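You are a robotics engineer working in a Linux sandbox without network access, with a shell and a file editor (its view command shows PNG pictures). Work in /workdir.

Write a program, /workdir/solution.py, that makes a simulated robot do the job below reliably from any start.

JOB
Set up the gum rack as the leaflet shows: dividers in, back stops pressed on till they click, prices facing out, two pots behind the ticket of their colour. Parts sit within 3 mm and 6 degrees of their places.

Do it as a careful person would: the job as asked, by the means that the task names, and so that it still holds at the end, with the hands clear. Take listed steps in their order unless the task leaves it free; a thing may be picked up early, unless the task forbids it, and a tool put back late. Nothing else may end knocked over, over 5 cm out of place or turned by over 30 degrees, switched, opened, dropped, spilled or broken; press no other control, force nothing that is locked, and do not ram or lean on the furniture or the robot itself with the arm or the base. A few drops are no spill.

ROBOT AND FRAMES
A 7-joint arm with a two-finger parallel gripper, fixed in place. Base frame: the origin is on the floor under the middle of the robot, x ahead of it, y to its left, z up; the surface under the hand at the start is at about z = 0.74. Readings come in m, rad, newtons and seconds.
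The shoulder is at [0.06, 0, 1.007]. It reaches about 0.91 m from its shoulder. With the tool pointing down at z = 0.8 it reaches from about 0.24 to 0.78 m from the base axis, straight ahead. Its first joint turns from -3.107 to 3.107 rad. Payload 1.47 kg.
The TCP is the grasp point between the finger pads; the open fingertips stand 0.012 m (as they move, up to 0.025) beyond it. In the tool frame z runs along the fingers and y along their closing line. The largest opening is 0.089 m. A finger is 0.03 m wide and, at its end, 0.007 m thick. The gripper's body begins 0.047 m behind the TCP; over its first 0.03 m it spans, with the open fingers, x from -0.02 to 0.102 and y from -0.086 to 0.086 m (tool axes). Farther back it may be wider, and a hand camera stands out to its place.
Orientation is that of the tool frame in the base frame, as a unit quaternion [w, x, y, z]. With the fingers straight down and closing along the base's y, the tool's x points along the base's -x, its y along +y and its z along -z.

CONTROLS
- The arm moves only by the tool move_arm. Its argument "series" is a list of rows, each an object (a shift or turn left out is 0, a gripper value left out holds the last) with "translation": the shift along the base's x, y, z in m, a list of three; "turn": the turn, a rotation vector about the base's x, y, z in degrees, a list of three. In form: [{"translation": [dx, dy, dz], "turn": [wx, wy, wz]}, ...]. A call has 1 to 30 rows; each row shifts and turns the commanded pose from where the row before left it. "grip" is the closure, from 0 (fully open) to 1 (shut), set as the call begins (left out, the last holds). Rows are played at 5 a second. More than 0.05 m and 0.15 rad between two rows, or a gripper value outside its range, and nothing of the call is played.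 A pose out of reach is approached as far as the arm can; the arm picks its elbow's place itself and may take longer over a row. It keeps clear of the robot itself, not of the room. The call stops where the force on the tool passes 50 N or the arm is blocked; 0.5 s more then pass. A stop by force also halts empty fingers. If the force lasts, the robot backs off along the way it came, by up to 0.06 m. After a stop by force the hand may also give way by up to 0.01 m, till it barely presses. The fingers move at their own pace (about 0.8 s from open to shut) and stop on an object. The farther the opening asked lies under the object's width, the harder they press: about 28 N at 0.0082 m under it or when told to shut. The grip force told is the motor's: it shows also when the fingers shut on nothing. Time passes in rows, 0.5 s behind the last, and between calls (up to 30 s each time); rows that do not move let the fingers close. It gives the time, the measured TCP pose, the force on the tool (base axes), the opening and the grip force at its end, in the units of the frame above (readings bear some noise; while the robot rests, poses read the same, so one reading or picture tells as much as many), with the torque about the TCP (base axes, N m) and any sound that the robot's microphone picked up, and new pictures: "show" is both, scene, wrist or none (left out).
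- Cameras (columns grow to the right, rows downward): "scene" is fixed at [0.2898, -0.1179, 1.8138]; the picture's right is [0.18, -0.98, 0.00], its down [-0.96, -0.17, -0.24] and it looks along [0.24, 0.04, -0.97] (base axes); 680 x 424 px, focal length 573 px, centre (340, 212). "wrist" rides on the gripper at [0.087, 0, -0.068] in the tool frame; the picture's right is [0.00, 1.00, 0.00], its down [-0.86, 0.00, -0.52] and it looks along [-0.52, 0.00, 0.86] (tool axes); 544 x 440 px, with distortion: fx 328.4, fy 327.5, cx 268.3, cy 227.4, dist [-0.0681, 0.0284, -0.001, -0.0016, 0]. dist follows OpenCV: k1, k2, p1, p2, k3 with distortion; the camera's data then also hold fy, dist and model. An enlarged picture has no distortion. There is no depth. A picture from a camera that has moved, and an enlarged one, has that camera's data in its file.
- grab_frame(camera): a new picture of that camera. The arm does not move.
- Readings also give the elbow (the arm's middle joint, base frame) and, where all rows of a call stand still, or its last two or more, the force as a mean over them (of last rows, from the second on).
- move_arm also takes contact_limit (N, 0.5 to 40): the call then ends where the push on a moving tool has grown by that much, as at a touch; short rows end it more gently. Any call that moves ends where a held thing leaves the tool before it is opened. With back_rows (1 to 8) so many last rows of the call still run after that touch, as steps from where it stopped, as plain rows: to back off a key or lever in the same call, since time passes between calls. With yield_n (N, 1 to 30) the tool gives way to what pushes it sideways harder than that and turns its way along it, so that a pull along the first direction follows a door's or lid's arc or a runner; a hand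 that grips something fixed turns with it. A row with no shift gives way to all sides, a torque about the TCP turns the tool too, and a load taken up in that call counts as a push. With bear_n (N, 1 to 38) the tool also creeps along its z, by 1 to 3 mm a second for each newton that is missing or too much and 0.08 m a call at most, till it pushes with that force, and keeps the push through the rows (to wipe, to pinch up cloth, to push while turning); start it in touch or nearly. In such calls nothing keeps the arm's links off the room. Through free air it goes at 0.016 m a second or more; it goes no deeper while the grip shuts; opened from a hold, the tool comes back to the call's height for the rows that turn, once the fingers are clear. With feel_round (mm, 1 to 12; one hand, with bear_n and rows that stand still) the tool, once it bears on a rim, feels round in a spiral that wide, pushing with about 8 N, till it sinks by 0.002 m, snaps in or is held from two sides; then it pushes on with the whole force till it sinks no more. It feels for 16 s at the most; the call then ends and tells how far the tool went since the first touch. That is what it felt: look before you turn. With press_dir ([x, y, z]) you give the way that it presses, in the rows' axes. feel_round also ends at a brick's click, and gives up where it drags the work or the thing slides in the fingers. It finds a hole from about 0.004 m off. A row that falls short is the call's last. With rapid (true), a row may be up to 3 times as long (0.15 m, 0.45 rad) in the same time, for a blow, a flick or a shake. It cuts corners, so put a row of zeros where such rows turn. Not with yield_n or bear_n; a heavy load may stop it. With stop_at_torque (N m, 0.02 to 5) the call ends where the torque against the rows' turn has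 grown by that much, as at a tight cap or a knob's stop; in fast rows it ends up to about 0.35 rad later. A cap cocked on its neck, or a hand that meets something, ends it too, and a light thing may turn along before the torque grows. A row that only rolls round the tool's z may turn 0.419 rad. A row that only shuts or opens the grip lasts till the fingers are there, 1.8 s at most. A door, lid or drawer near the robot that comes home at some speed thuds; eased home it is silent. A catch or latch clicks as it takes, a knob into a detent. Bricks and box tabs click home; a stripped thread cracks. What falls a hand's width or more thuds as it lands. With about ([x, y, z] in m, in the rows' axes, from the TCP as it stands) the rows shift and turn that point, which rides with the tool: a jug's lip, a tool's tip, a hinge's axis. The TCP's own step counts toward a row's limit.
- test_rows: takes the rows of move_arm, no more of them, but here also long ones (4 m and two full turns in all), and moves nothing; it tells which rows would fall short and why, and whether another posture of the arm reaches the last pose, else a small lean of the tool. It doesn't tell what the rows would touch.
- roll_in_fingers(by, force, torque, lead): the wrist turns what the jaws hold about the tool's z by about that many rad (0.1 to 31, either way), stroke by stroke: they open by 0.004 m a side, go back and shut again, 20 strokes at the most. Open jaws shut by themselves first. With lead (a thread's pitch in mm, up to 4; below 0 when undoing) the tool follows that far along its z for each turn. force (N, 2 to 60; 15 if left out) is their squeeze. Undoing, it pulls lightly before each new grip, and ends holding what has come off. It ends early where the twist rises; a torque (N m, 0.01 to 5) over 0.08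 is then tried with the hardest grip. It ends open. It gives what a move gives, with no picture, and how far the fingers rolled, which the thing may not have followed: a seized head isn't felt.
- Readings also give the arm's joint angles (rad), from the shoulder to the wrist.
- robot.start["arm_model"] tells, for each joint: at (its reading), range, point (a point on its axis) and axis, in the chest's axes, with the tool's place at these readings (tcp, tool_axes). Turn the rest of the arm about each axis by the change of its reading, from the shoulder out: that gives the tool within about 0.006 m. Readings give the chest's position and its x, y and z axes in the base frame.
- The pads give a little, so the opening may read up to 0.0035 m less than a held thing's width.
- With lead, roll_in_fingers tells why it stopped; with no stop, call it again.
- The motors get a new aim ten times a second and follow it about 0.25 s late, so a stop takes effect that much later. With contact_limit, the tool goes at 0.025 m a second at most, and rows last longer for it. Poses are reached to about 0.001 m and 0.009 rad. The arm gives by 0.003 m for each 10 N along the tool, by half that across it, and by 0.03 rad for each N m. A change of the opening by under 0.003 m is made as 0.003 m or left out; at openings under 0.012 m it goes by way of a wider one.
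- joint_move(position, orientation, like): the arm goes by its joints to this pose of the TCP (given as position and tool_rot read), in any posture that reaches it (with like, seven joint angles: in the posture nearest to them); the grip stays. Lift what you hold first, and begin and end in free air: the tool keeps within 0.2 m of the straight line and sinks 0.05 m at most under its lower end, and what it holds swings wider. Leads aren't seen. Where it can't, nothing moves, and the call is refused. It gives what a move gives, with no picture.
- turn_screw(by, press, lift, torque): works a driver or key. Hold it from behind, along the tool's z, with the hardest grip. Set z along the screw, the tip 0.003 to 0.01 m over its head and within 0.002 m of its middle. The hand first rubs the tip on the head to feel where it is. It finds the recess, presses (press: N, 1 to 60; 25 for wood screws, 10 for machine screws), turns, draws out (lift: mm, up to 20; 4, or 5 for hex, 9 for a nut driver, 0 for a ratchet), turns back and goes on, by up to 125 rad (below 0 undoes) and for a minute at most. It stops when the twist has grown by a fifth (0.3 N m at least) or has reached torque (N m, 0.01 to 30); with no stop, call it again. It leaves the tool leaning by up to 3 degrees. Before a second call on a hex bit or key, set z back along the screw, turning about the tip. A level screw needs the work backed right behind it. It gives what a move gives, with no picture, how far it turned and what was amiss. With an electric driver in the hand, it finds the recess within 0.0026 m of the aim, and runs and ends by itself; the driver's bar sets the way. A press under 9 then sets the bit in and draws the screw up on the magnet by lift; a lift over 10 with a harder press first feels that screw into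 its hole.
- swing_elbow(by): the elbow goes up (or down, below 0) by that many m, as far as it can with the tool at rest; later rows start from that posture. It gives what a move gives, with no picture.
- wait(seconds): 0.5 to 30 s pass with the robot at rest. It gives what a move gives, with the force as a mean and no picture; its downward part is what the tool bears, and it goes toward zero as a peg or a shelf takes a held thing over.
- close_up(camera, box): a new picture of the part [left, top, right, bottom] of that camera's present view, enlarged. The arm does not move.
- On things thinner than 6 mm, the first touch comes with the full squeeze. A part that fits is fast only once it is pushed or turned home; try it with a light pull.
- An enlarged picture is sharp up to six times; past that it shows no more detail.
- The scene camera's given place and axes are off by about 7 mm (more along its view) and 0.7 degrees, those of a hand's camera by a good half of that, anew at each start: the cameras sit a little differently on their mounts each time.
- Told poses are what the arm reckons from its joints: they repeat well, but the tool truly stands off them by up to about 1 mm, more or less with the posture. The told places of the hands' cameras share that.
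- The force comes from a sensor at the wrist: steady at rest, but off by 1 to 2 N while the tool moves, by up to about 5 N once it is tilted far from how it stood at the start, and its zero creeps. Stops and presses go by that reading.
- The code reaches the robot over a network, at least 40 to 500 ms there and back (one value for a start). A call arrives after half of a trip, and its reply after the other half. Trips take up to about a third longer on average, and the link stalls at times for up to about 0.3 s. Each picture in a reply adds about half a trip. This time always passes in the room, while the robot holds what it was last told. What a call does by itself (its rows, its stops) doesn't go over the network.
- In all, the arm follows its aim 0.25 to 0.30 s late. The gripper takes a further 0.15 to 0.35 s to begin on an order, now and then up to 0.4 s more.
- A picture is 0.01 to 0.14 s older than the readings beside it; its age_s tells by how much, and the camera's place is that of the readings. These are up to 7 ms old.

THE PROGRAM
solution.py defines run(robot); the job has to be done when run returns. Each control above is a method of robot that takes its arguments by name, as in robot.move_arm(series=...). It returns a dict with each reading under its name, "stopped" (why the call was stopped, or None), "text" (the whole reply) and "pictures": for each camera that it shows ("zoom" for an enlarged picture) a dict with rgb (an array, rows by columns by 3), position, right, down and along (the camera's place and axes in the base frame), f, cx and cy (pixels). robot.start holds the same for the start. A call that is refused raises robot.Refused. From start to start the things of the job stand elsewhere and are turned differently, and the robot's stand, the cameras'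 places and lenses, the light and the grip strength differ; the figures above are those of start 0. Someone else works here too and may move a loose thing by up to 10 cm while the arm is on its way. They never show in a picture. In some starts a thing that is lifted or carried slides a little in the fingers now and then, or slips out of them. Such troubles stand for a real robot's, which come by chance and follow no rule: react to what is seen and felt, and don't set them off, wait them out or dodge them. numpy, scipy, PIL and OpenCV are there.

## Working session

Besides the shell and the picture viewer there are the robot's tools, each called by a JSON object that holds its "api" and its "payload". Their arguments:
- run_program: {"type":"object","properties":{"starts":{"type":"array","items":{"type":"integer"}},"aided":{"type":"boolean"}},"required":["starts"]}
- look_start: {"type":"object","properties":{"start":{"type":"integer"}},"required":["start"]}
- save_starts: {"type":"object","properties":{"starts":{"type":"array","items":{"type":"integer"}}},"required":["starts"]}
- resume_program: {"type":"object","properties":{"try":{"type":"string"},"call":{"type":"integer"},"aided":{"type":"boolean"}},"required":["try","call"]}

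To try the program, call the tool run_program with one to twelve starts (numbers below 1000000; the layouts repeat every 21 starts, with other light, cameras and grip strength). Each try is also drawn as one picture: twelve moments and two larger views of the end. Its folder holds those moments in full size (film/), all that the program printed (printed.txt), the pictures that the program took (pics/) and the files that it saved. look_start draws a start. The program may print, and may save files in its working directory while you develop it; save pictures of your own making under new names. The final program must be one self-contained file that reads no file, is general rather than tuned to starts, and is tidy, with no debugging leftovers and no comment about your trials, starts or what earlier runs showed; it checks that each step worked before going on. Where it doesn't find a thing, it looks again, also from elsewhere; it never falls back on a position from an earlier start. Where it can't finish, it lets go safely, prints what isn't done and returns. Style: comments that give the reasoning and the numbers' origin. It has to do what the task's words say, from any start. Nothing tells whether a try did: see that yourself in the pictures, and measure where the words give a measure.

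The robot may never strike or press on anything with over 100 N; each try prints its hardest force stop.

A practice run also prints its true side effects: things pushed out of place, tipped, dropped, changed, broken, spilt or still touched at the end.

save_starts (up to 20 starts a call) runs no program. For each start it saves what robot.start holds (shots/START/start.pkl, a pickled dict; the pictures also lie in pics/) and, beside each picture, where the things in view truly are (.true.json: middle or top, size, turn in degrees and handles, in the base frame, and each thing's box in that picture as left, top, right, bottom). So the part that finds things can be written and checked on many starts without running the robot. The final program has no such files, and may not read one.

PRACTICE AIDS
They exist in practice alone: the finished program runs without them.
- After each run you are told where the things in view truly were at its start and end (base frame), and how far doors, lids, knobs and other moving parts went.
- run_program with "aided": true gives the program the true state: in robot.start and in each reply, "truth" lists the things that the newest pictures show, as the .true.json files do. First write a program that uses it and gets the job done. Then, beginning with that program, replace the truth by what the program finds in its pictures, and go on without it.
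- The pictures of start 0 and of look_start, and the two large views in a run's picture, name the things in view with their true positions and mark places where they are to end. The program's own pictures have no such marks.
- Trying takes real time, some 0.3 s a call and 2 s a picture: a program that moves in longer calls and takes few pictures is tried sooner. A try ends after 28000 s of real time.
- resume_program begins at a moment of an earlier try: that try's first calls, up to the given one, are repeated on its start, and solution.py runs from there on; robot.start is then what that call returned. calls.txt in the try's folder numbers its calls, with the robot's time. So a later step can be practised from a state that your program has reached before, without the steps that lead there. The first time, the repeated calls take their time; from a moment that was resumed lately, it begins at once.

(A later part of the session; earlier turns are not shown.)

```bash
cd /workdir; ls; ls dev; wc -l dev/*.py; cat dev/p1_shapes.py
```

```text
dev
pics
runs
shots
solution.py
start0
base.py
chk.py
chk2.py
col.py
core.py
dbg.py
fitdeck.py
fitrest.py
fitstop.py
leaf.py
mont.py
ortho.py
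p1_shapes.py
p2_vision.py
showL.py
t1.py
tv.py
   73 dev/base.py
   27 dev/chk.py
   19 dev/chk2.py
   20 dev/col.py
  117 dev/core.py
   26 dev/dbg.py
   14 dev/fitdeck.py
   22 dev/fitrest.py
   21 dev/fitstop.py
   35 dev/leaf.py
   13 dev/mont.py
   23 dev/ortho.py
  213 dev/p1_shapes.py
  326 dev/p2_vision.py
   10 dev/showL.py
   26 dev/t1.py
    6 dev/tv.py
  991 total
"""Sets up the gum rack: dividers, back stops, price tickets, then two rows of pots.

The slots leave only 0.6 mm a side, less than the hand camera's mounting error and the
arm's step. So the program calibrates the camera on the deck and the fingers, and before
each part goes in it measures the part in the fingers and the deck in the same picture.
Parts are found by their colours and then measured by laying their outlines on the edges.

Lengths are metres, except in the shapes, which are millimetres measured in close-ups.
"""
import copy
import itertools

import cv2
import numpy as np
from numpy.linalg import inv, norm
from scipy.spatial import ConvexHull
from scipy.spatial.transform import Rotation

MM = 1e-3
DEG = np.pi / 180


class Trouble(Exception):
    """A step cannot be finished."""


# ---------------------------------------------------------------- poses (4 x 4 matrices)

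def pose(place=(0, 0, 0), axes=np.eye(3)):
    result = np.eye(4)
    result[:3, :3], result[:3, 3] = axes, place
    return result


def twist(six):
    """The pose given by a shift and a rotation vector."""
    return pose(six[:3], Rotation.from_rotvec(six[3:]).as_matrix())


def untwist(frame):
    return np.r_[frame[:3, 3], Rotation.from_matrix(frame[:3, :3]).as_rotvec()]


def flat(x, y, z=0.0, yaw=0.0):
    return twist([x, y, z, 0, 0, yaw])


def raised(frame, height):
    return flat(0, 0, height) @ frame


def apply(frame, points):
    return np.asarray(points) @ frame[:3, :3].T + frame[:3, 3]


def unit(vectors):
    return vectors / np.maximum(norm(vectors, axis=-1, keepdims=True), 1e-12)


def wrap(angle):
    return (angle + np.pi) % (2 * np.pi) - np.pi


def yaw_of(frame):
    return np.arctan2(frame[1, 0], frame[0, 0])


def apart(one, other):
    """Level distance between two poses."""
    return norm(one[:2, 3] - other[:2, 3])


def hand(place, heading, lean=0.0):
    """Tool pose, fingers down, camera towards `heading`; `lean` swings the tips that way."""
    return flat(*place, heading) @ twist([0, 0, 0, np.pi, 0, 0]) @ twist([0, 0, 0, 0, lean, 0])


# ---------------------------------------------------------------- shapes

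OTHER, TABLE, DARK, WHITE, WOOD, ORANGE, MINT, PEACH, BLUEBERRY, UNSEEN = range(10)
FLAVOURS = {MINT: "mint", PEACH: "peach", BLUEBERRY: "blueberry"}


class Piece:
    """Points along edges, each with the edge's way and the normals of its two faces."""

    def __init__(self, edges, colour=OTHER, corners=None, planes=None, radius=0.0):
        self.colour, self.corners, self.planes, self.radius = colour, corners, planes, radius
        rows = []
        for start, end, left, right in edges:
            count = int(np.clip(norm(end - start) / (1.5 * MM), 1, 50))
            rows += [(start + (end - start) * (i + 0.5) / count, unit(end - start), left, right)
                     for i in range(count)]
        self.points, self.ways, self.left, self.right = np.array(rows).transpose(1, 0, 2)

    def moved(self, frame):
        new, axes = copy.copy(self), frame[:3, :3].T
        new.points = apply(frame, self.points)
        new.ways, new.left, new.right = self.ways @ axes, self.left @ axes, self.right @ axes
        if self.corners is not None:
            new.corners, new.planes = apply(frame, self.corners), self.planes @ inv(frame)
        return new

    def hides(self, points, eye, margin):
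        """Which of the lines from the points to the eye pass through this piece."""
        if self.planes is None:
            return np.zeros(len(points), bool)
        normals = self.planes[:, :3].T
        rate = (eye - points) @ normals
        cut = (self.radius + margin - points @ normals - self.planes[:, 3]) / (rate + 1e-12)
        enter = np.where(rate < 0, cut, 0).max(axis=1, initial=0)
        return enter < np.where(rate >= 0, cut, 1).min(axis=1, initial=1)


def solid(corners, colour, radius=0.0):
    """The convex body round the corners, grown by `radius` (which rounds its edges)."""
    corners = np.array(corners, float) * MM
    hull = ConvexHull(corners)
    normals, edges = hull.equations[:, :3], []
    for face, neighbours in enumerate(hull.neighbors):
        for k, other in enumerate(neighbours):
            if other > face and normals[face] @ normals[other] < 0.99999:
                edges.append((*corners[np.delete(hull.simplices[face], k)],
                              normals[face], normals[other]))
    return Piece(edges, colour, corners, np.unique(hull.equations.round(7), axis=0), radius * MM)


def block(xs, ys, zs, colour, radius=0.0):
    spans = [(min(span) + radius, max(span) - radius) for span in (xs, ys, zs)]
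    return solid(list(itertools.product(*spans)), colour, radius)


def turned(profile, colour):
    """A round body from (radius, height) pairs."""
    angles = np.arange(0, 360, 10) * DEG
    return solid([(r * np.cos(a), r * np.sin(a), z) for r, z in profile for a in angles], colour)


def drawn(path, normal=(0, 0, 1)):
    """A line on a face, such as the rim of a slot."""
    path, normal = np.array(path, float) * MM, np.array(normal, float)
    return Piece([(a, b, normal, -normal) for a, b in zip(path, path[1:])])


def rim(x, half, y_from, y_to, z, closed=True):
    path = [(x - half, y_from, z), (x - half, y_to, z), (x + half, y_to, z), (x + half, y_from, z)]
    return drawn(path + path[:1] * closed)


def moved(shape, frame):
    return [piece.moved(frame) for piece in shape]


# Every shape has its origin in the middle of its underside. The deck's front is towards -y.
LANES = (-62, 0, 62)
NOTCHES = (-93, -31, 31, 93)
FLOOR, STUD_TOP, RAIL_TOP = 10, 18, 24.1
DECK = ([block((-103.9, 103.9), (-96.45, 96.45), (0, FLOOR), DARK),
         block((-103.9, 103.9), (-96.45, -72.7), (FLOOR, RAIL_TOP), DARK),
         block((-103.9, 103.9), (77.6, 96.45), (FLOOR, RAIL_TOP), DARK)]
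        + [block((x - 3.95, x + 3.95), (46.6, 64.45), (FLOOR, STUD_TOP), WHITE) for x in LANES]
        + [rim(x, 23.7, -90.1, -84.95, RAIL_TOP) for x in LANES]
        + [rim(x, 2.6, *ys, RAIL_TOP, closed=False)
           for x in NOTCHES for ys in ((-72.7, -81.3), (77.6, 86.25))])

# Flat parts lie along x, and the fingers close on them along y.
DIVIDER = [solid([(side * x, y, z) for side in (-1, 1) for y in (-1.6, 1.6)
                  for x, z in [(82.65, 0.3)] + [(71.15 + 11.5 * np.cos(a), 32.2 + 11.5 * np.sin(a))
                                                for a in np.linspace(0, np.pi / 2, 5)]],
                 WHITE, 0.3)]
BACK_STOP = ([block((-22, 22), (-20.5, -15.55), (0, 62), ORANGE, 1.5),
              block((-21.9, 21.9), (-15.55, 20.4), (0, 11), ORANGE, 0.3),
              rim(0, 4.6, -7, 12, 11)]
             + [solid([(side * x, y, z) for x in (17.7, 20.5)
                       for y, z in ((-15.55, 11), (14.2, 11), (-15.55, 35.7))], ORANGE)
                for side in (-1, 1)])
TICKETS = {colour: [block((-23, 23), (-2, 2), (0, 48), colour, 0.8)]   # price towards -y
           for colour in (*FLAVOURS, OTHER)}
POTS = {colour: [turned([(23.5, 0), (25, 2), (25, 10)], WHITE),
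                 turned([(25, 10), (25, 49)], colour),
                 turned([(25, 49), (25, 52.3), (23, 55.8), (17.3, 64)], WHITE),
                 turned([(17.3, 64), (17.3, 79.4), (16.3, 80.4)], colour)] for colour in FLAVOURS}

# The wooden stands in which dividers and tickets come, and their slots (12 mm deep).
DIVIDER_STAND = [block((-92.2, 92.2), (-67.2, 67.2), (0, 22.4), WOOD, 0.5)]
DIVIDER_SLOTS = [flat(0, y * MM, 10 * MM) for y in (-51, -17, 17, 51)]
TICKET_STAND = [block((-35, 35), (-70, 70), (0, 22.3), WOOD, 0.5)]
TICKET_SLOTS = [flat(0, y * MM, 10 * MM) for y in (-48, 0, 48)]

# The leaflet: an A3 card that leans back by 30 degrees, origin in the middle of its foot.
LEAFLET_WIDTH, LEAFLET_LENGTH, LEAFLET_LEAN = 0.42, 0.30, 30 * DEG


def finger_reach(opening):
    """How far the tips stand beyond the TCP: the linkage swings them along an arc."""
    return 24.2 * MM - 2.6 * (opening - 18 * MM) ** 2


def finger_shape(opening):
    """Fingers, their thicker roots and the knuckles, in the tool frame, a little too large."""
    gap, tip = opening / 2 / MM, finger_reach(opening) / MM
    return [block((-depth, depth), (side * inner, side * outer), (tip - back, tip - front), DARK)
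            for side in (-1, 1)
            for depth, inner, outer, front, back in ((16, gap, gap + 6.5, 0, 45),
                                                     (14, gap, gap + 12, 16, 45),
                                                     (21, gap - 3, gap + 22, 35, 75))]


def finger_edges(opening):
    """The tip and the outer edge of each finger on the side that faces the camera."""
    gap, tip = opening / 2 / MM, finger_reach(opening) / MM
    return [drawn([(15, side * (gap + y), tip - z) for y, z in path], (1, 0, 0))
            for side in (-1, 1) for path in (((2, 0), (5.2, 0)), ((6, 1.5), (6, 15)))]
```

```bash
cd /workdir; cat dev/p2_vision.py
```

```text
# ---------------------------------------------------------------- pictures

# Pictures are scaled until the blue table top has this colour, which undoes light and cast.
TABLE_COLOUR = np.array([100.0, 130.0, 160.0])
# Label: ranges of hue (degrees), saturation and value after that scaling. Later ones win.
COLOURS = {TABLE: ((195, 225), (0.24, 0.53), (0.2, 2)),
           WHITE: ((0, 360), (0, 0.2), (0.45, 2)),
           DARK: ((0, 360), (0, 0.26), (0, 0.43)),
           WOOD: ((24, 50), (0.18, 0.56), (0.15, 2)),
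           ORANGE: ((5, 29), (0.48, 1), (0.15, 2)),
           MINT: ((120, 176), (0.33, 1), (0.12, 2)),
           PEACH: ((312, 359), (0.27, 1), (0.2, 2)),
           BLUEBERRY: ((208, 240), (0.53, 1), (0.2, 2))}


def table_gain(rgb):
    """The factors that give the table its set colour; None if too little of it shows."""
    hue, saturation, _ = cv2.split(cv2.cvtColor(rgb.astype(np.float32), cv2.COLOR_RGB2HSV))
    table = (hue > 185) & (hue < 235) & (saturation > 0.22) & (saturation < 0.55)
    if table.mean() < 0.08:
        return None
    pixels = rgb[table]
    lit = pixels[pixels[:, 2] >= np.percentile(pixels[:, 2], 30)]
    return TABLE_COLOUR / np.median(lit, axis=0)


class View:
    """A picture of the hand camera, with the tool's pose and opening when it was taken."""

    def __init__(self, picture, tool, opening, mount, gain):
        self.tool, self.opening, self.camera = tool, opening, tool @ mount
        self.focal = np.array([picture["f"], picture.get("fy") or picture["f"]])
        self.middle = np.array([picture["cx"], picture["cy"]])
        self.lens = picture.get("dist")
        rgb = picture["rgb"].astype(np.float32)
        self.size = np.array(rgb.shape[1::-1])
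        # The root evens out the noise, so that edges on the black deck count as well.
        self.tones = cv2.GaussianBlur(np.sqrt(rgb * gain.astype(np.float32) + 4), (0, 0), 0.7)
        hsv = cv2.cvtColor(np.maximum(self.tones ** 2 - 4, 0) / 255, cv2.COLOR_RGB2HSV)
        self.labels = np.zeros(rgb.shape[:2], np.uint8)
        for label, ranges in COLOURS.items():
            low, high = np.array(ranges, float).T
            self.labels[cv2.inRange(hsv, low, high) > 0] = label
        # What is in the way in front of the camera, in the tool frame.
        self.in_hand = finger_shape(opening)
        self.rgb = picture["rgb"]  #DBG

    @property
    def eye(self):
        return self.camera[:3, 3]

    def pixels(self, points):
        """Where points given in the camera's frame show."""
        ray = np.clip(points[..., :2] / np.maximum(points[..., 2:], 1e-3), -1.5, 1.5)
        if self.lens is not None:
            k1, k2, p1, p2, k3 = self.lens
            x, y = ray[..., 0], ray[..., 1]
            r = x * x + y * y
            scale = 1 + r * (k1 + r * (k2 + r * k3))
            ray = np.stack([x * scale + 2 * p1 * x * y + p2 * (r + 2 * x * x),
                            y * scale + p1 * (r + 2 * y * y) + 2 * p2 * x * y], axis=-1)
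        return ray * self.focal + self.middle

    def labels_at(self, points):
        """The colour labels at points in the base frame; UNSEEN behind the hand."""
        labels, to_camera = self.labels.copy(), inv(self.camera)
        for piece in self.in_hand:
            corners = self.pixels(apply(to_camera @ self.tool, piece.corners))
            hull = cv2.convexHull(corners.round().astype(np.int32))
            cv2.fillConvexPoly(labels, hull, UNSEEN)
            cv2.polylines(labels, [hull], True, UNSEEN, 5)
        spots = self.pixels(apply(to_camera, points)).round().astype(int)
        inside = ((spots >= 0) & (spots < self.size)).all(axis=-1)
        spots = np.clip(spots, 0, self.size - 1)
        return np.where(inside, labels[spots[..., 1], spots[..., 0]], UNSEEN).astype(np.uint8)


def sample(image, spots, method):
    spots = spots.astype(np.float32)
    return cv2.remap(image, spots[..., 0], spots[..., 1], method, borderMode=cv2.BORDER_REPLICATE)


# ---------------------------------------------------------------- measuring by edges

class Sight:
    """A shape in a view. place(x) is its pose in the camera's frame for the unknowns x;
    covers are pieces in the shape's own frame that may hide some of it."""

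    def __init__(self, view, shape, place, covers=()):
        self.view, self.shape, self.place, self.covers = view, shape, place, list(covers)

    def outline(self, eye):
        """Visible outline points, the edges' ways, the ways out and the colours within."""
        found = []
        for piece in self.shape:
            sight = eye - piece.points
            edge = ((piece.left * sight).sum(axis=1) > 0) != ((piece.right * sight).sum(axis=1) > 0)
            out = unit(np.cross(piece.ways, sight))
            out[((piece.left + piece.right) * out).sum(axis=1) < 0] *= -1
            points, ways, out = (a[edge] for a in (piece.points + piece.radius * out, piece.ways, out))
            # A drawn line lies on a face, so it is tested from just in front of that.
            probes = points + unit(eye - points) * (MM if piece.planes is None else 0)
            seen = np.ones(len(points), bool)
            for others, margin in ((self.shape, 0.2 * MM), (self.covers, 1.2 * MM)):
                for other in others:
                    if other is not piece:
                        seen[seen] = ~other.hides(probes[seen], eye, margin)
            found.append((points[seen], ways[seen], out[seen], np.full(seen.sum(), piece.colour)))
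        return [np.concatenate(column) for column in zip(*found)]

    def match(self, x, slack):
        """Looks across the outline, up to `slack` to each side, for the picture's edges."""
        view, place = self.view, self.place(x)
        points, ways, out, colours = self.outline(inv(place)[:3, 3])
        spots = view.pixels(apply(place, points))
        keep = ((spots > 5) & (spots < view.size - 6)).all(axis=1)
        points, ways, out, colours, spots = (a[keep] for a in (points, ways, out, colours, spots))
        self.points, self.edges, self.across = points, spots, np.zeros_like(spots)
        self.clear, self.scale, self.reach = np.zeros(len(points), bool), 1.0, 2.0
        if not len(points):
            return
        along = unit(view.pixels(apply(place, points + 1e-4 * ways)) - spots)
        across = along[:, ::-1] * (1, -1)
        across[((view.pixels(apply(place, points + 1e-4 * out)) - spots) * across).sum(axis=1) < 0] *= -1
        self.scale = view.focal[0] / np.median(apply(place, points)[:, 2])      # pixels a metre
        self.reach = np.clip(slack * self.scale, 2, 40)
        steps = np.arange(-np.ceil(self.reach) - 3, np.ceil(self.reach) + 3.1, 0.5)
        lines = spots[:, None] + steps[:, None] * across[:, None]
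        tones = np.mean([sample(view.tones, lines + k * along[:, None], cv2.INTER_CUBIC)
                         for k in range(-2, 3)], axis=0)
        slope = norm(tones[:, 6:-4] - tones[:, 4:-6], axis=2)
        # An edge with the piece's colour inside and another outside is the likelier one.
        own = sample(view.labels, lines, cv2.INTER_NEAREST) == colours[:, None]
        likely = np.where(colours[:, None] == OTHER, 1, 0.25 + 0.75 * (own[:, :-10] & ~own[:, 10:]))
        steps = steps[5:-5]
        peaks = (slope[:, 1:-1] >= slope[:, :-2]) & (slope[:, 1:-1] > slope[:, 2:])
        worth = peaks * (slope * likely * np.exp(-0.5 * (steps / self.reach) ** 2))[:, 1:-1]
        best, rows = worth.argmax(axis=1) + 1, np.arange(len(points))
        before, top, after = (slope[rows, best + k] for k in (-1, 0, 1))
        offset = steps[best] + 0.25 * (before - after) / np.minimum(before - 2 * top + after, -1e-9)
        self.clear = (top > 0.25) & (worth.max(axis=1) > 0)       # 0.25: above the grain
        self.edges = spots + np.where(self.clear, offset, 0)[:, None] * across
        self.across = across

    def misses(self, x):
        spots = self.view.pixels(apply(self.place(x), self.points))
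        return ((spots - self.edges) * self.across).sum(axis=1)

    def agreement(self, x):
        """The share of the outline that lies on an edge; 0 if next to none is in view."""
        near = np.abs(self.misses(x)) < max(1.0, 0.3 * MM * self.scale)
        return (near & self.clear).mean() if len(near) >= 20 else 0.0


def fit(sights, spread, slack):
    """The unknowns (expected to be 0, give or take `spread`) that lay the outlines on the
    edges, and how uncertain they stay. The search narrows from `slack` down to 0.3 mm."""
    spread = np.array(spread, float)
    x, free = np.zeros(len(spread)), np.eye(len(spread))
    for reach in np.geomspace(slack, 0.3 * MM, 6):
        for sight in sights:
            sight.match(x, reach)
        for _ in range(3):
            normal, pull = free.copy(), -x / spread
            for sight in sights:
                miss = sight.misses(x)
                rates = np.array([sight.misses(x + 1e-5 * step) - miss for step in free]).T
                rates *= spread / 1e-5
                # Neighbouring points err together, so each counts as if 1.2 pixels unsure.
                weight = sight.clear / (1 + (miss / max(0.5, sight.reach / 4)) ** 2) / 1.2 ** 2
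                normal += rates.T @ (rates * weight[:, None])
                pull -= rates.T @ (miss * weight)
            x = x + np.linalg.solve(normal, pull) * spread
    return x, np.sqrt(np.diag(inv(normal))) * spread


def measure(views, shape, guess, spread, slack, covers=(), held=False):
    """Refines a shape's pose in the base frame: (pose, agreement, level uncertainty)."""
    sights = []
    for view in views:
        in_hand = finger_shape(view.opening) if held else view.in_hand
        start = inv(view.camera) @ guess
        sights.append(Sight(view, shape, lambda x, start=start: start @ twist(x),
                            moved(in_hand, inv(guess) @ view.tool) + list(covers)))
    x, unsure = fit(sights, spread, slack)
    counts = np.array([len(sight.points) for sight in sights]) + 1e-9
    agreement = np.average([sight.agreement(x) for sight in sights], weights=counts)
    dbg_fit(sights, x, unsure, agreement)  #DBG
    return guess @ twist(x), agreement, unsure[:2].max()


# ---------------------------------------------------------------- finding by colours

class Plan:
    """A view's colour labels thrown on to the table plane, as if seen straight down."""

    def __init__(self, view, level, middle=None, half=0.5, cell=2 * MM):
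        self.eye, self.level, self.cell = view.eye, level, cell
        self.corner = (view.eye[:2] if middle is None else np.asarray(middle)) - half
        ticks = np.arange(0, 2 * half, cell)
        xs, ys = np.meshgrid(self.corner[0] + ticks, self.corner[1] + ticks)
        self.labels = view.labels_at(np.stack([xs, ys, np.full_like(xs, level)], axis=-1))

    def cells(self, points):
        """Where points above the table show in the plan."""
        stretch = (self.eye[2] - self.level) / np.maximum(self.eye[2] - points[..., 2:], 0.02)
        return (self.eye[:2] + (points[..., :2] - self.eye[:2]) * stretch - self.corner) / self.cell

    def place(self, cell, height):
        """The x, y of the point at this height over the table that shows in the cell."""
        shrink = 1 - height / (self.eye[2] - self.level)
        return self.eye[:2] + (self.corner + np.asarray(cell) * self.cell - self.eye[:2]) * shrink

    def slide(self, shape, frame, reach):
        """Paints the shape and slides it by up to `reach`: (best score, pose there).
        Each colour scores where it is painted and counts against it just round that."""
        pieces = sorted((p for p in shape if p.corners is not None), key=lambda p: p.corners[:, 2].max())
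        outlines = [self.cells(apply(frame, piece.corners)) for piece in pieces]
        low = np.floor(np.vstack(outlines).min(axis=0)).astype(int) - 5
        size = np.ceil(np.vstack(outlines).max(axis=0)).astype(int) + 6 - low
        if size.max() > 600:
            return -1.0, frame
        painted = np.full(size[::-1], UNSEEN, np.uint8)
        for piece, outline in zip(pieces, outlines):
            hull = cv2.convexHull(((outline - low) * 16).round().astype(np.int32))
            cv2.fillConvexPoly(painted, hull, piece.colour, shift=4)
        reach = int(np.ceil(reach / self.cell))
        window = cv2.warpAffine(self.labels, np.c_[np.eye(2), reach - low], tuple(size + 2 * reach),
                                flags=cv2.INTER_NEAREST, borderValue=UNSEEN)
        score = total = 0.0
        for colour in set(np.unique(painted)) - {OTHER, UNSEEN}:
            own = (painted == colour).astype(np.float32)
            ring = cv2.dilate(own, np.ones((7, 7), np.uint8)) * (1 - own) * (painted != OTHER)
            share = np.sqrt(own.sum())          # so that small marks like the studs count too
            seen = ((window == colour) + 0.4 * (window == UNSEEN)).astype(np.float32)
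            kernel = (own / own.sum() - 0.7 * ring / max(ring.sum(), 1)).astype(np.float32)
            score, total = score + share * cv2.matchTemplate(seen, kernel, cv2.TM_CCORR), total + share
        _, best, _, spot = cv2.minMaxLoc(score / total)
        height = apply(frame, np.vstack([p.corners for p in pieces]).mean(axis=0))[2] - self.level
        shift = self.place(np.array(spot) - reach, height) - self.place((0, 0), height)
        return best, flat(*shift) @ frame

    def refine(self, shape, frame, turns, reach):
        """The best of the poses near `frame`, turned about the upright by each of `turns`."""
        def spun(start, angle):
            return flat(*start[:3, 3], angle) @ pose(axes=start[:3, :3])

        def best_of(start, angles, within):
            return max((self.slide(shape, spun(start, a), within) for a in angles), key=lambda r: r[0])

        score, frame = best_of(frame, turns, reach)
        if score > 0.2:
            for step in (4 * DEG, 1.5 * DEG):
                angles = step * np.arange(-2, 3) if len(turns) > 1 else [0]
                score, frame = best_of(frame, angles, 8 * MM)
        return score, frame

    def find(self, shape, colour, size, height, turns):
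        """Likely poses of a shape, best first. It is about `size` across, and its main
        `colour` is centred `height` over the table."""
        width = int(size / self.cell) | 1
        density = cv2.GaussianBlur((self.labels == colour).astype(np.float32), (0, 0), width / 4)
        found = []
        for _ in range(14):
            _, peak, _, spot = cv2.minMaxLoc(density)
            if peak < 0.22:
                break
            cv2.circle(density, spot, int(0.8 * width), 0, -1)
            found.append(self.refine(shape, flat(*self.place(spot, height), self.level), turns, 0.45 * size))
        return distinct([item for item in found if item[0] > 0.35], 0.6 * size)


def distinct(scored, spacing):
    """Of (score, pose) pairs closer together than `spacing`, only the best."""
    kept = []
    for item in sorted(scored, key=lambda item: -item[0]):
        if all(apart(item[1], other[1]) > spacing for other in kept):
            kept.append(item)
    return kept


def find_leaflet(views, level):
    """The leaflet's pose (y away from the robot) and the length of foot that was seen.
    Its foot is the longest straight border between a large white patch and the table."""
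    border = []
    for view in views:
        plan = Plan(view, level)
        white = cv2.morphologyEx((plan.labels == WHITE).astype(np.uint8), cv2.MORPH_CLOSE, np.ones((5, 5)))
        white = cv2.morphologyEx(white, cv2.MORPH_OPEN, np.ones((5, 5)))
        _, patches, stats, _ = cv2.connectedComponentsWithStats(white)
        large = (white > 0) & (stats[patches, cv2.CC_STAT_AREA] * plan.cell ** 2 > 0.008)
        inner = cv2.erode(large.astype(np.uint8), np.ones((3, 3))) > 0
        by_table = cv2.dilate((plan.labels == TABLE).astype(np.uint8), np.ones((7, 7))) > 0
        rows, columns = np.nonzero(large & ~inner & by_table)
        border.append(plan.corner + np.c_[columns, rows] * plan.cell)
    border = np.vstack(border)
    border = border[norm(border, axis=1) < 1.2]
    best = np.zeros((0, 2))
    for first, second in np.random.default_rng(0).choice(border, (400, 2)) if len(border) else []:
        normal = unit((second - first)[::-1] * (1, -1))
        if norm(second - first) > 0.08 and abs(normal @ unit(first + second)) > 0.6:
            on_line = border[np.abs((border - first) @ normal) < 5 * MM]
            best = max(best, on_line, key=len)
    if len(best) < 50:
        return None, 0.0
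    middle = best.mean(axis=0)
    way = np.linalg.svd(best - middle, full_matrices=False)[2][0]
    way *= np.sign(way[0] * middle[1] - way[1] * middle[0])
    low, high = np.percentile((best - middle) @ way, (0.5, 99.5))
    return flat(*(middle + way * (low + high) / 2), level, np.arctan2(way[1], way[0])), high - low


def read_lanes(view, leaflet):
    """The flavours from left to right in the leaflet's last panel, the rack from above."""
    across, up = np.meshgrid(np.arange(0.1, 0.22, MM), np.arange(0.01, 0.11, MM))
    labels = view.labels_at(apply(leaflet, np.stack(
        [across, up * np.sin(LEAFLET_LEAN), up * np.cos(LEAFLET_LEAN)], axis=-1)))
    # Each flavour has two drawn caps of about 140 square mm; lanes are drawn 27 mm apart.
    if any((labels == colour).sum() < 120 for colour in FLAVOURS):
        return None
    places = {colour: np.median(across[labels == colour]) for colour in FLAVOURS}
    order = sorted(places, key=places.get)
    gaps = np.diff([places[colour] for colour in order])
    return order if (np.abs(gaps - 27 * MM) < 7 * MM).all() else None
```

```bash
cd /workdir; cat dev/base.py; cat dev/dbg.py; cat dev/tv.py; cat dev/t1.py; cat solution.py | tail -80
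```

```text
import numpy as np, cv2, pickle
from scipy.spatial.transform import Rotation as Rot
def quat_R(q):
    return Rot.from_quat([q[1],q[2],q[3],q[0]]).as_matrix()
def R_quat(R):
    q=Rot.from_matrix(R).as_quat(); return [q[3],q[0],q[1],q[2]]
def wrap(a): return (a+np.pi)%(2*np.pi)-np.pi
def down_R(h, pitch=0.0):
    return Rot.from_euler('z',h).as_matrix()@np.diag([1.0,-1.0,-1.0])@Rot.from_euler('y',pitch).as_matrix()
class Arm:
    def __init__(s,robot):
        s.r=robot; s.last=robot.start; s.m=robot.start['arm_model']; s.chest=np.array(robot.start['chest position'])
    @property
    def p(s): return np.array(s.last['position'])
    @property
    def R(s): return quat_R(s.last['tool_rot'])
    @property
    def q(s): return np.array(s.last['joint angles'])
    def fk(s,q):
        m=s.m; R=np.eye(3); t=np.zeros(3); ax=[];pt=[]
        for i in range(7):
            a=np.array(m['axis'][i]); a=a/np.linalg.norm(a); c=np.array(m['point'][i])
            ax.append(R@a); pt.append(R@c+t)
            E=Rot.from_rotvec(a*(q[i]-m['at'][i])).as_matrix()
            t=R@(c-E@c)+t; R=R@E
        p=R@np.array(m['tcp'])+t
        J=np.array([np.r_[np.cross(a,p-c),a] for a,c in zip(ax,pt)]).T
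        return p+s.chest,R@np.array(m['tool_axes']).T,J
    def ik(s,p,R):
        az=np.arctan2(p[1],p[0]-0.06); h=np.arctan2(R[1,1],R[0,1])+np.pi/2
        q=np.array([az,0.2,0,1.6,0,1.3,wrap(az-h)])
        for _ in range(100):
            pp,RR,J=s.fk(q); e=np.r_[p-pp,Rot.from_matrix(R@RR.T).as_rotvec()]
            J[:,2]=0
            dq=J.T@np.linalg.solve(J@J.T+1e-4*np.eye(6),e); q+=dq*min(1,0.3/max(1e-9,np.abs(dq).max()))
            if np.linalg.norm(e)<1e-4: break
        return q,np.linalg.norm(e)
    def jump(s,p,R):
        q,e=s.ik(np.array(p),R)
        t=s.last['time']
        s.last=s.r.joint_move(position=list(p),orientation=R_quat(R),like=q.tolist())
        print('jump',np.round(p,4),np.round(q,3),round(e,4),'->',s.last['position'],s.last['joint angles'],round(s.last['time']-t,1))
    def go(s,p,R=None,step=0.045,**kw):
        p=np.array(p,float); R=s.R if R is None else R
        d=p-s.p; w=Rot.from_matrix(R@s.R.T).as_rotvec()
        n=max(1,int(np.ceil(max(np.linalg.norm(d)/step,np.linalg.norm(w)/0.14))))
        rows=[{'translation':(d/n).tolist(),'turn':np.degrees(w/n).tolist()}]*n+[{'translation':[0,0,0]}]*2
        while rows:
            s.last=s.r.move_arm(series=rows[:30],**kw); rows=rows[30:]
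            if s.last['stopped']: print('STOPPED',s.last['stopped']); break
        print('go',np.round(p,4),'err',np.round((s.p-p)*1e3,1),np.round(Rot.from_matrix(R@s.R.T).as_rotvec(),4),s.last['joint angles'],s.last['time'])
        return s.last
CAM=np.array([0.087,0,-0.068]); ALONG=np.array([-0.515,0,0.857])
def view_pose(target,h,dist,pitch=0.0):
    R=down_R(h,pitch)
    return np.array(target)-R@(CAM+dist*ALONG),R
def transit(a,p,h,pitch=0.0):
    p=np.array(p,float); p0=a.p; R0=a.R
    az0=np.arctan2(p0[1],p0[0]-.06); az1=np.arctan2(p[1],p[0]-.06)
    h0=np.arctan2(R0[1,1],R0[0,1])+np.pi/2
    j0=a.q[6]+wrap(az0-h0-a.q[6]); j1=wrap(az1-h)
    dh=(az1-j1)-(az0-j0)
    T0=Rot.from_matrix(down_R(h0).T@R0).as_rotvec(); T1=np.array([0,pitch,0])
    n=int(np.ceil(max(np.linalg.norm(p-p0)/0.04,(abs(dh)+np.linalg.norm(T1-T0))/0.14,1)))
    rows=[];Rp=R0
    for i in range(1,n+1):
        t=i/n; R=down_R(h0+dh*t)@Rot.from_rotvec(T0+(T1-T0)*t).as_matrix()
        rows.append({'translation':((p-p0)/n).tolist(),'turn':np.degrees(Rot.from_matrix(R@Rp.T).as_rotvec()).tolist()}); Rp=R
    rows+=[{}]
    while rows:
        a.last=a.r.move_arm(series=rows[:30]); rows=rows[30:]
        if a.last['stopped']: print('STOPPED',a.last['stopped']); break
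    print('tr',np.round(p,3),'err',np.round((a.p-p)*1e3,1),np.round(Rot.from_matrix(down_R(h,pitch)@a.R.T).as_rotvec(),4),a.last['joint angles'],a.last['time'])


DBG = {"n": 0, "save": False, "log": None, "tag": ""}
def log(*a):
    def f(v):
        if isinstance(v, np.ndarray) and v.shape == (4, 4):
            u = untwist(v); return "<" + " ".join(f"{x*1e3:.1f}" for x in u[:3]) + "|" + " ".join(f"{x/DEG:.1f}" for x in u[3:]) + ">"
        if isinstance(v, np.ndarray): return "[" + " ".join(f"{x:.2f}" for x in v.ravel()) + "]"
        if isinstance(v, (float, np.floating)): return f"{v:.2f}"
        return str(v)
    s = " ".join(f(v) for v in a)
    if DBG["log"] is None: print(s)
    else: DBG["log"].write(s + "\n"); DBG["log"].flush()
def dbg_fit(sights, x, unsure, agreement):
    DBG["n"] += 1
    if DBG["log"] is not None or DBG["save"]:
        log("   fit", DBG["n"], x[:6] * 1e3, "sd", unsure[:6] * 1e3, "agree", agreement, [len(s.points) for s in sights])
    if DBG["save"]:
        ims = []
        for s in sights:
            im = (255 * (s.view.rgb[:, :, ::-1] / 255) ** 0.7).astype(np.uint8); im = cv2.copyMakeBorder(im, 0, 600, 0, 0, 0)[:446].copy()
            ok = s.clear & (np.abs(s.misses(x)) < max(1.0, 0.3 * MM * s.scale))
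            for u, o in zip(s.view.pixels(apply(s.place(x), s.points)), ok):
                cv2.circle(im, tuple(np.round(u).astype(int).tolist()), 1, (0, 255, 0) if o else (0, 0, 255), -1)
            ims.append(im)
        cv2.imwrite(f"{DBG['tag']}fit{DBG['n']:03d}.jpg", np.hstack(ims), [1, 80])
exec(open('p1_shapes.py').read()+open('p2_vision.py').read()+open('dbg.py').read())
import pickle,glob,time
NOM=pose([0.0867,0,-0.0679],Rotation.from_matrix([[0,-.8561,-.5168],[1,0,0],[0,-.5168,.8561]]).as_matrix())
def mk(s,gain=None,m=NOM):
    tool=pose(s['pos'],Rotation.from_quat(np.roll(s['rot'],-1)).as_matrix()); g=table_gain(s['pic']['rgb'])
    return View(s['pic'],tool,s['w'],m,g if g is not None else gain)
exec(open('tv.py').read())
SP=[.01,.01,1e-5,1e-5,1e-5,.2]
blank=lambda sh:[copy.copy(p) for p in sh]
DS=DIVIDER_STAND+[p for s in DIVIDER_SLOTS for p in moved(DIVIDER,s)]
TS=TICKET_STAND+[p for s in TICKET_SLOTS for p in moved(TICKETS[OTHER],s)]
A=np.arange(0,360,12)*DEG
K={'deck':(DECK,DARK,.2,.012,A),'divider':(DS,WOOD,.15,.022,A[:15]),'ticket':(TS,WOOD,.09,.022,A[:15]),'stop':(BACK_STOP,ORANGE,.05,.03,A)}
for c,n in FLAVOURS.items(): K[n]=(POTS[c],c,.04,.06,[0])
for f in sorted(glob.glob('../runs/007*/S.pkl')):
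    S,TR=pickle.load(open(f,'rb')); V=[mk(S[k],np.ones(3)) for k in S if k.startswith('sv')]; t=time.time()
    P=[Plan(v,.74) for v in V]; out=[]
    for n,(sh,c,size,h,tu) in K.items():
        r=[]
        for v,p in zip(V,P):
            for sc,fr in p.find(sh,c,size,h,tu):
                fr2,ag,un=measure([v],sh,fr,SP,.004); r.append((sc+ag,fr2,sc,ag))
        r=distinct(r,.6*size); o=[]
        for _,fr,sc,ag in r:
            tr=[t_ for k,t_ in TR.items() if n in k[0] and (n in('deck','divider','ticket','stop') or 'pot' in k[0])]
            if n in('divider','ticket'): tr=[dict(centre=np.mean([q['centre'] for q in tr],0),yaw=tr[0]['yaw']+(90 if n=='divider' else 0))]
            b=min(tr,key=lambda q:norm(np.array(q['centre'][:2])-fr[:2,3]))
            e=wrap(yaw_of(fr)-b['yaw']*DEG)/DEG
            o.append(f"{sc:.2f}/{ag:.2f} {norm(np.array(b['centre'][:2])-fr[:2,3])*1e3:.0f}"+(f"@{e:.0f}" if len(tu)>1 else ''))
        out.append(n[:4]+': '+', '.join(o))
    lf,ln=find_leaflet(V,.74)
    print(f[17:19],' | '.join(out)); log('    leaf',lf,ln,[read_lanes(v,lf) for v in V],time.time()-t)
            ax.append(R@a); pt.append(R@c+t)
            E=Rot.from_rotvec(a*(q[i]-m['at'][i])).as_matrix()
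            t=R@(c-E@c)+t; R=R@E
        p=R@np.array(m['tcp'])+t
        J=np.array([np.r_[np.cross(a,p-c),a] for a,c in zip(ax,pt)]).T
        return p+s.chest,R@np.array(m['tool_axes']).T,J
    def ik(s,p,R):
        az=np.arctan2(p[1],p[0]-0.06); h=np.arctan2(R[1,1],R[0,1])+np.pi/2
        q=np.array([az,0.2,0,1.6,0,1.3,wrap(az-h)])
        for _ in range(100):
            pp,RR,J=s.fk(q); e=np.r_[p-pp,Rot.from_matrix(R@RR.T).as_rotvec()]
            J[:,2]=0
            dq=J.T@np.linalg.solve(J@J.T+1e-4*np.eye(6),e); q+=dq*min(1,0.3/max(1e-9,np.abs(dq).max()))
            if np.linalg.norm(e)<1e-4: break
        return q,np.linalg.norm(e)
    def jump(s,p,R):
        q,e=s.ik(np.array(p),R)
        t=s.last['time']
        s.last=s.r.joint_move(position=list(p),orientation=R_quat(R),like=q.tolist())
        print('jump',np.round(p,4),np.round(q,3),round(e,4),'->',s.last['position'],s.last['joint angles'],round(s.last['time']-t,1))
    def go(s,p,R=None,step=0.045,**kw):
        p=np.array(p,float); R=s.R if R is None else R
        d=p-s.p; w=Rot.from_matrix(R@s.R.T).as_rotvec()
        n=max(1,int(np.ceil(max(np.linalg.norm(d)/step,np.linalg.norm(w)/0.14))))
        rows=[{'translation':(d/n).tolist(),'turn':np.degrees(w/n).tolist()}]*n+[{'translation':[0,0,0]}]*2
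        while rows:
            s.last=s.r.move_arm(series=rows[:30],**kw); rows=rows[30:]
            if s.last['stopped']: print('STOPPED',s.last['stopped']); break
        print('go',np.round(p,4),'err',np.round((s.p-p)*1e3,1),np.round(Rot.from_matrix(R@s.R.T).as_rotvec(),4),s.last['joint angles'],s.last['time'])
        return s.last
CAM=np.array([0.087,0,-0.068]); ALONG=np.array([-0.515,0,0.857])
def view_pose(target,h,dist,pitch=0.0):
    R=down_R(h,pitch)
    return np.array(target)-R@(CAM+dist*ALONG),R
def transit(a,p,h,pitch=0.0):
    p=np.array(p,float); p0=a.p; R0=a.R
    az0=np.arctan2(p0[1],p0[0]-.06); az1=np.arctan2(p[1],p[0]-.06)
    h0=np.arctan2(R0[1,1],R0[0,1])+np.pi/2
    j0=a.q[6]+wrap(az0-h0-a.q[6]); j1=wrap(az1-h)
    dh=(az1-j1)-(az0-j0)
    T0=Rot.from_matrix(down_R(h0).T@R0).as_rotvec(); T1=np.array([0,pitch,0])
    n=int(np.ceil(max(np.linalg.norm(p-p0)/0.04,(abs(dh)+np.linalg.norm(T1-T0))/0.14,1)))
    rows=[];Rp=R0
    for i in range(1,n+1):
        t=i/n; R=down_R(h0+dh*t)@Rot.from_rotvec(T0+(T1-T0)*t).as_matrix()
        rows.append({'translation':((p-p0)/n).tolist(),'turn':np.degrees(Rot.from_matrix(R@Rp.T).as_rotvec()).tolist()}); Rp=R
    rows+=[{}]
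    while rows:
        a.last=a.r.move_arm(series=rows[:30]); rows=rows[30:]
        if a.last['stopped']: print('STOPPED',a.last['stopped']); break
    print('tr',np.round(p,3),'err',np.round((a.p-p)*1e3,1),np.round(Rot.from_matrix(down_R(h,pitch)@a.R.T).as_rotvec(),4),a.last['joint angles'],a.last['time'])
def run(robot):
    a=Arm(robot); S={}; TR={}
    def note(r):
        for t in (r.get('truth') or []):
            if isinstance(t,dict): TR[(t['name'],tuple(t['centre']))]=t
    note(robot.start)
    def shot(name,cam='wrist',box=None):
        r=robot.grab_frame(camera=cam) if box is None else robot.close_up(camera=cam,box=box)
        note(r)
        pic=list(r['pictures'].values())[0]
        S[name]=dict(pic=pic,pos=a.last['position'],rot=a.last['tool_rot'],w=a.last['gripper_width'])
    def zoom(name,k,cx=268,cy=227):
        shot(name,box=[cx-272/k,cy-220/k,cx+272/k,cy+220/k])
    D=np.radians
    az0=np.arctan2(a.p[1],a.p[0]-0.06)
    pol=lambda az,r,z:[0.06+r*np.cos(az),r*np.sin(az),z]
    try: a.jump(pol(az0,0.45,1.1),down_R(az0,D(20)))
    except robot.Refused as e: print('refused',e)
    a.last=robot.move_arm(series=[{}],grip=1)
    azs=[-40,0,40]
    if robot.start['position'][1]<-0.36 and robot.start['position'][2]<1.0: azs=[-80,-40,0]
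    for az in azs:
        transit(a,pol(D(az),0.5,1.1),D(az),D(36)); shot(f'sv{az}')
    d=[t for k,t in TR.items() if k[0]=='lane deck'][0]; c=np.array(d['centre']); az=np.arctan2(c[1],c[0]-.06)
    for i,(h,dist,pt) in enumerate([(0,0.3,10),(-110,0.24,0),(110,0.24,0)]):
        p,R=view_pose(c,az+D(h),dist,D(pt)); transit(a,p,az+D(h),D(pt)); zoom(f'deck{i}',1.3,268,200)
    transit(a,pol(az,0.5,0.95),az+D(90),0); zoom('closed',3,270,330)
    a.last=robot.move_arm(series=[{}]*3,grip=0); zoom('open',1.1,270,235)
    pickle.dump((S,TR),open('S.pkl','wb'))
```

View /workdir/start0/pics/000_scene.png

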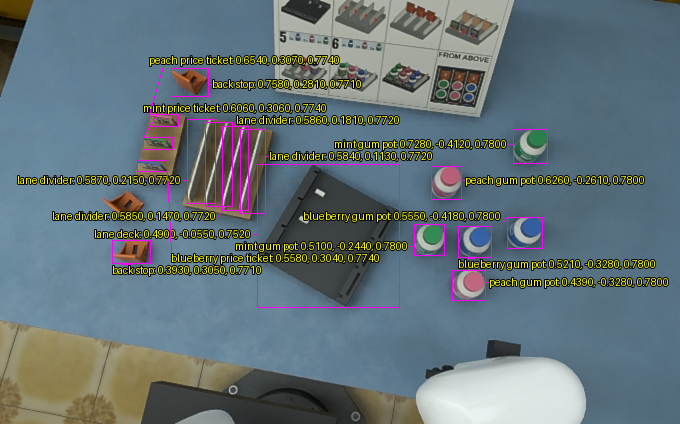

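```bash
cd /workdir; ls runs runs/007_start21 runs/007_start21/pics; cat runs/007_start21/printed.txt | tail -30; cat runs/007_start21/calls.txt | head -40
```

```text
runs:
002_start3
003_start3
004_start3
005_start3
006_start3
007_start21
007_start22
007_start23
007_start25
007_start26
007_start28
007_start29
007_start30
007_start31

runs/007_start21:
S.pkl
calls.txt
film
film.png
pics
printed.txt
solution.py

runs/007_start21/pics:
000_scene.json
000_scene.png
000_wrist.json
000_wrist.png
005_wrist.json
005_wrist.png
007_wrist.json
007_wrist.png
010_wrist.json
010_wrist.png
012_zoom.json
012_zoom.png
015_zoom.json
015_zoom.png
018_zoom.json
018_zoom.png
020_zoom.json
020_zoom.png
022_zoom.json
022_zoom.png
jump [ 0.3698 -0.3264  1.1   ] [-0.812 -0.369  0.     2.144  0.     1.018 -0.   ] 0.0 -> [0.3703, -0.3259, 1.1002] [-0.812, -0.367, 0.002, 2.14, 0.0, 1.023, 0.002] 3.5
tr [ 0.443 -0.321  1.1  ] err [0.7 0.4 0. ] [ 0.0014  0.0053 -0.0028] [-0.74, -0.365, 0.038, 2.286, 0.03, 0.586, -0.021] 6.9
tr [0.56 0.   1.1 ] err [-0.7  1.  -0.7] [ 0.0013 -0.0044  0.0025] [-0.326, -0.38, 0.297, 2.279, 0.202, 0.607, -0.141] 9.9
tr [0.443 0.321 1.1  ] err [-0.  -0.6  1.1] [-0.0038  0.0064  0.0024] [0.105, -0.428, 0.525, 2.274, 0.398, 0.63, -0.286] 12.9
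tr [ 0.523 -0.059  0.95 ] err [ 0.5 -0.9 -0.2] [-0.0054 -0.0036  0.0009] [-0.414, -0.106, 0.276, 2.257, 0.047, 0.819, -0.038] 16.4
tr [ 0.473 -0.088  0.89 ] err [-0.8  1.3  0.2] [-0.0017 -0.001  -0.0038] [-0.497, -0.059, 0.29, 2.34, 0.023, 0.859, 1.82] 20.6
tr [ 0.482 -0.019  0.89 ] err [-0.9 -0.8 -0.1] [0.0056 0.0006 0.0008] [-0.25, -0.058, 0.202, 2.344, 0.009, 0.855, -1.847] 27.3
tr [ 0.556 -0.063  0.95 ] err [0.5 0.  0.3] [-0.004   0.0045  0.0016] [-0.279, 0.115, 0.157, 1.955, -0.016, 1.07, -1.557] 29.1
1 3.5 s joint_move
2 5.4 s move_arm
3 6.9 s move_arm
4 7.0 s grab_frame
5 9.9 s move_arm
6 10.1 s grab_frame
7 12.9 s move_arm
8 13.0 s grab_frame
9 16.4 s move_arm
10 16.6 s close_up
11 20.6 s move_arm
12 20.7 s close_up
13 27.3 s move_arm
14 27.5 s close_up
15 29.1 s move_arm
16 29.3 s close_up
17 31.6 s move_arm
18 31.8 s close_up
```

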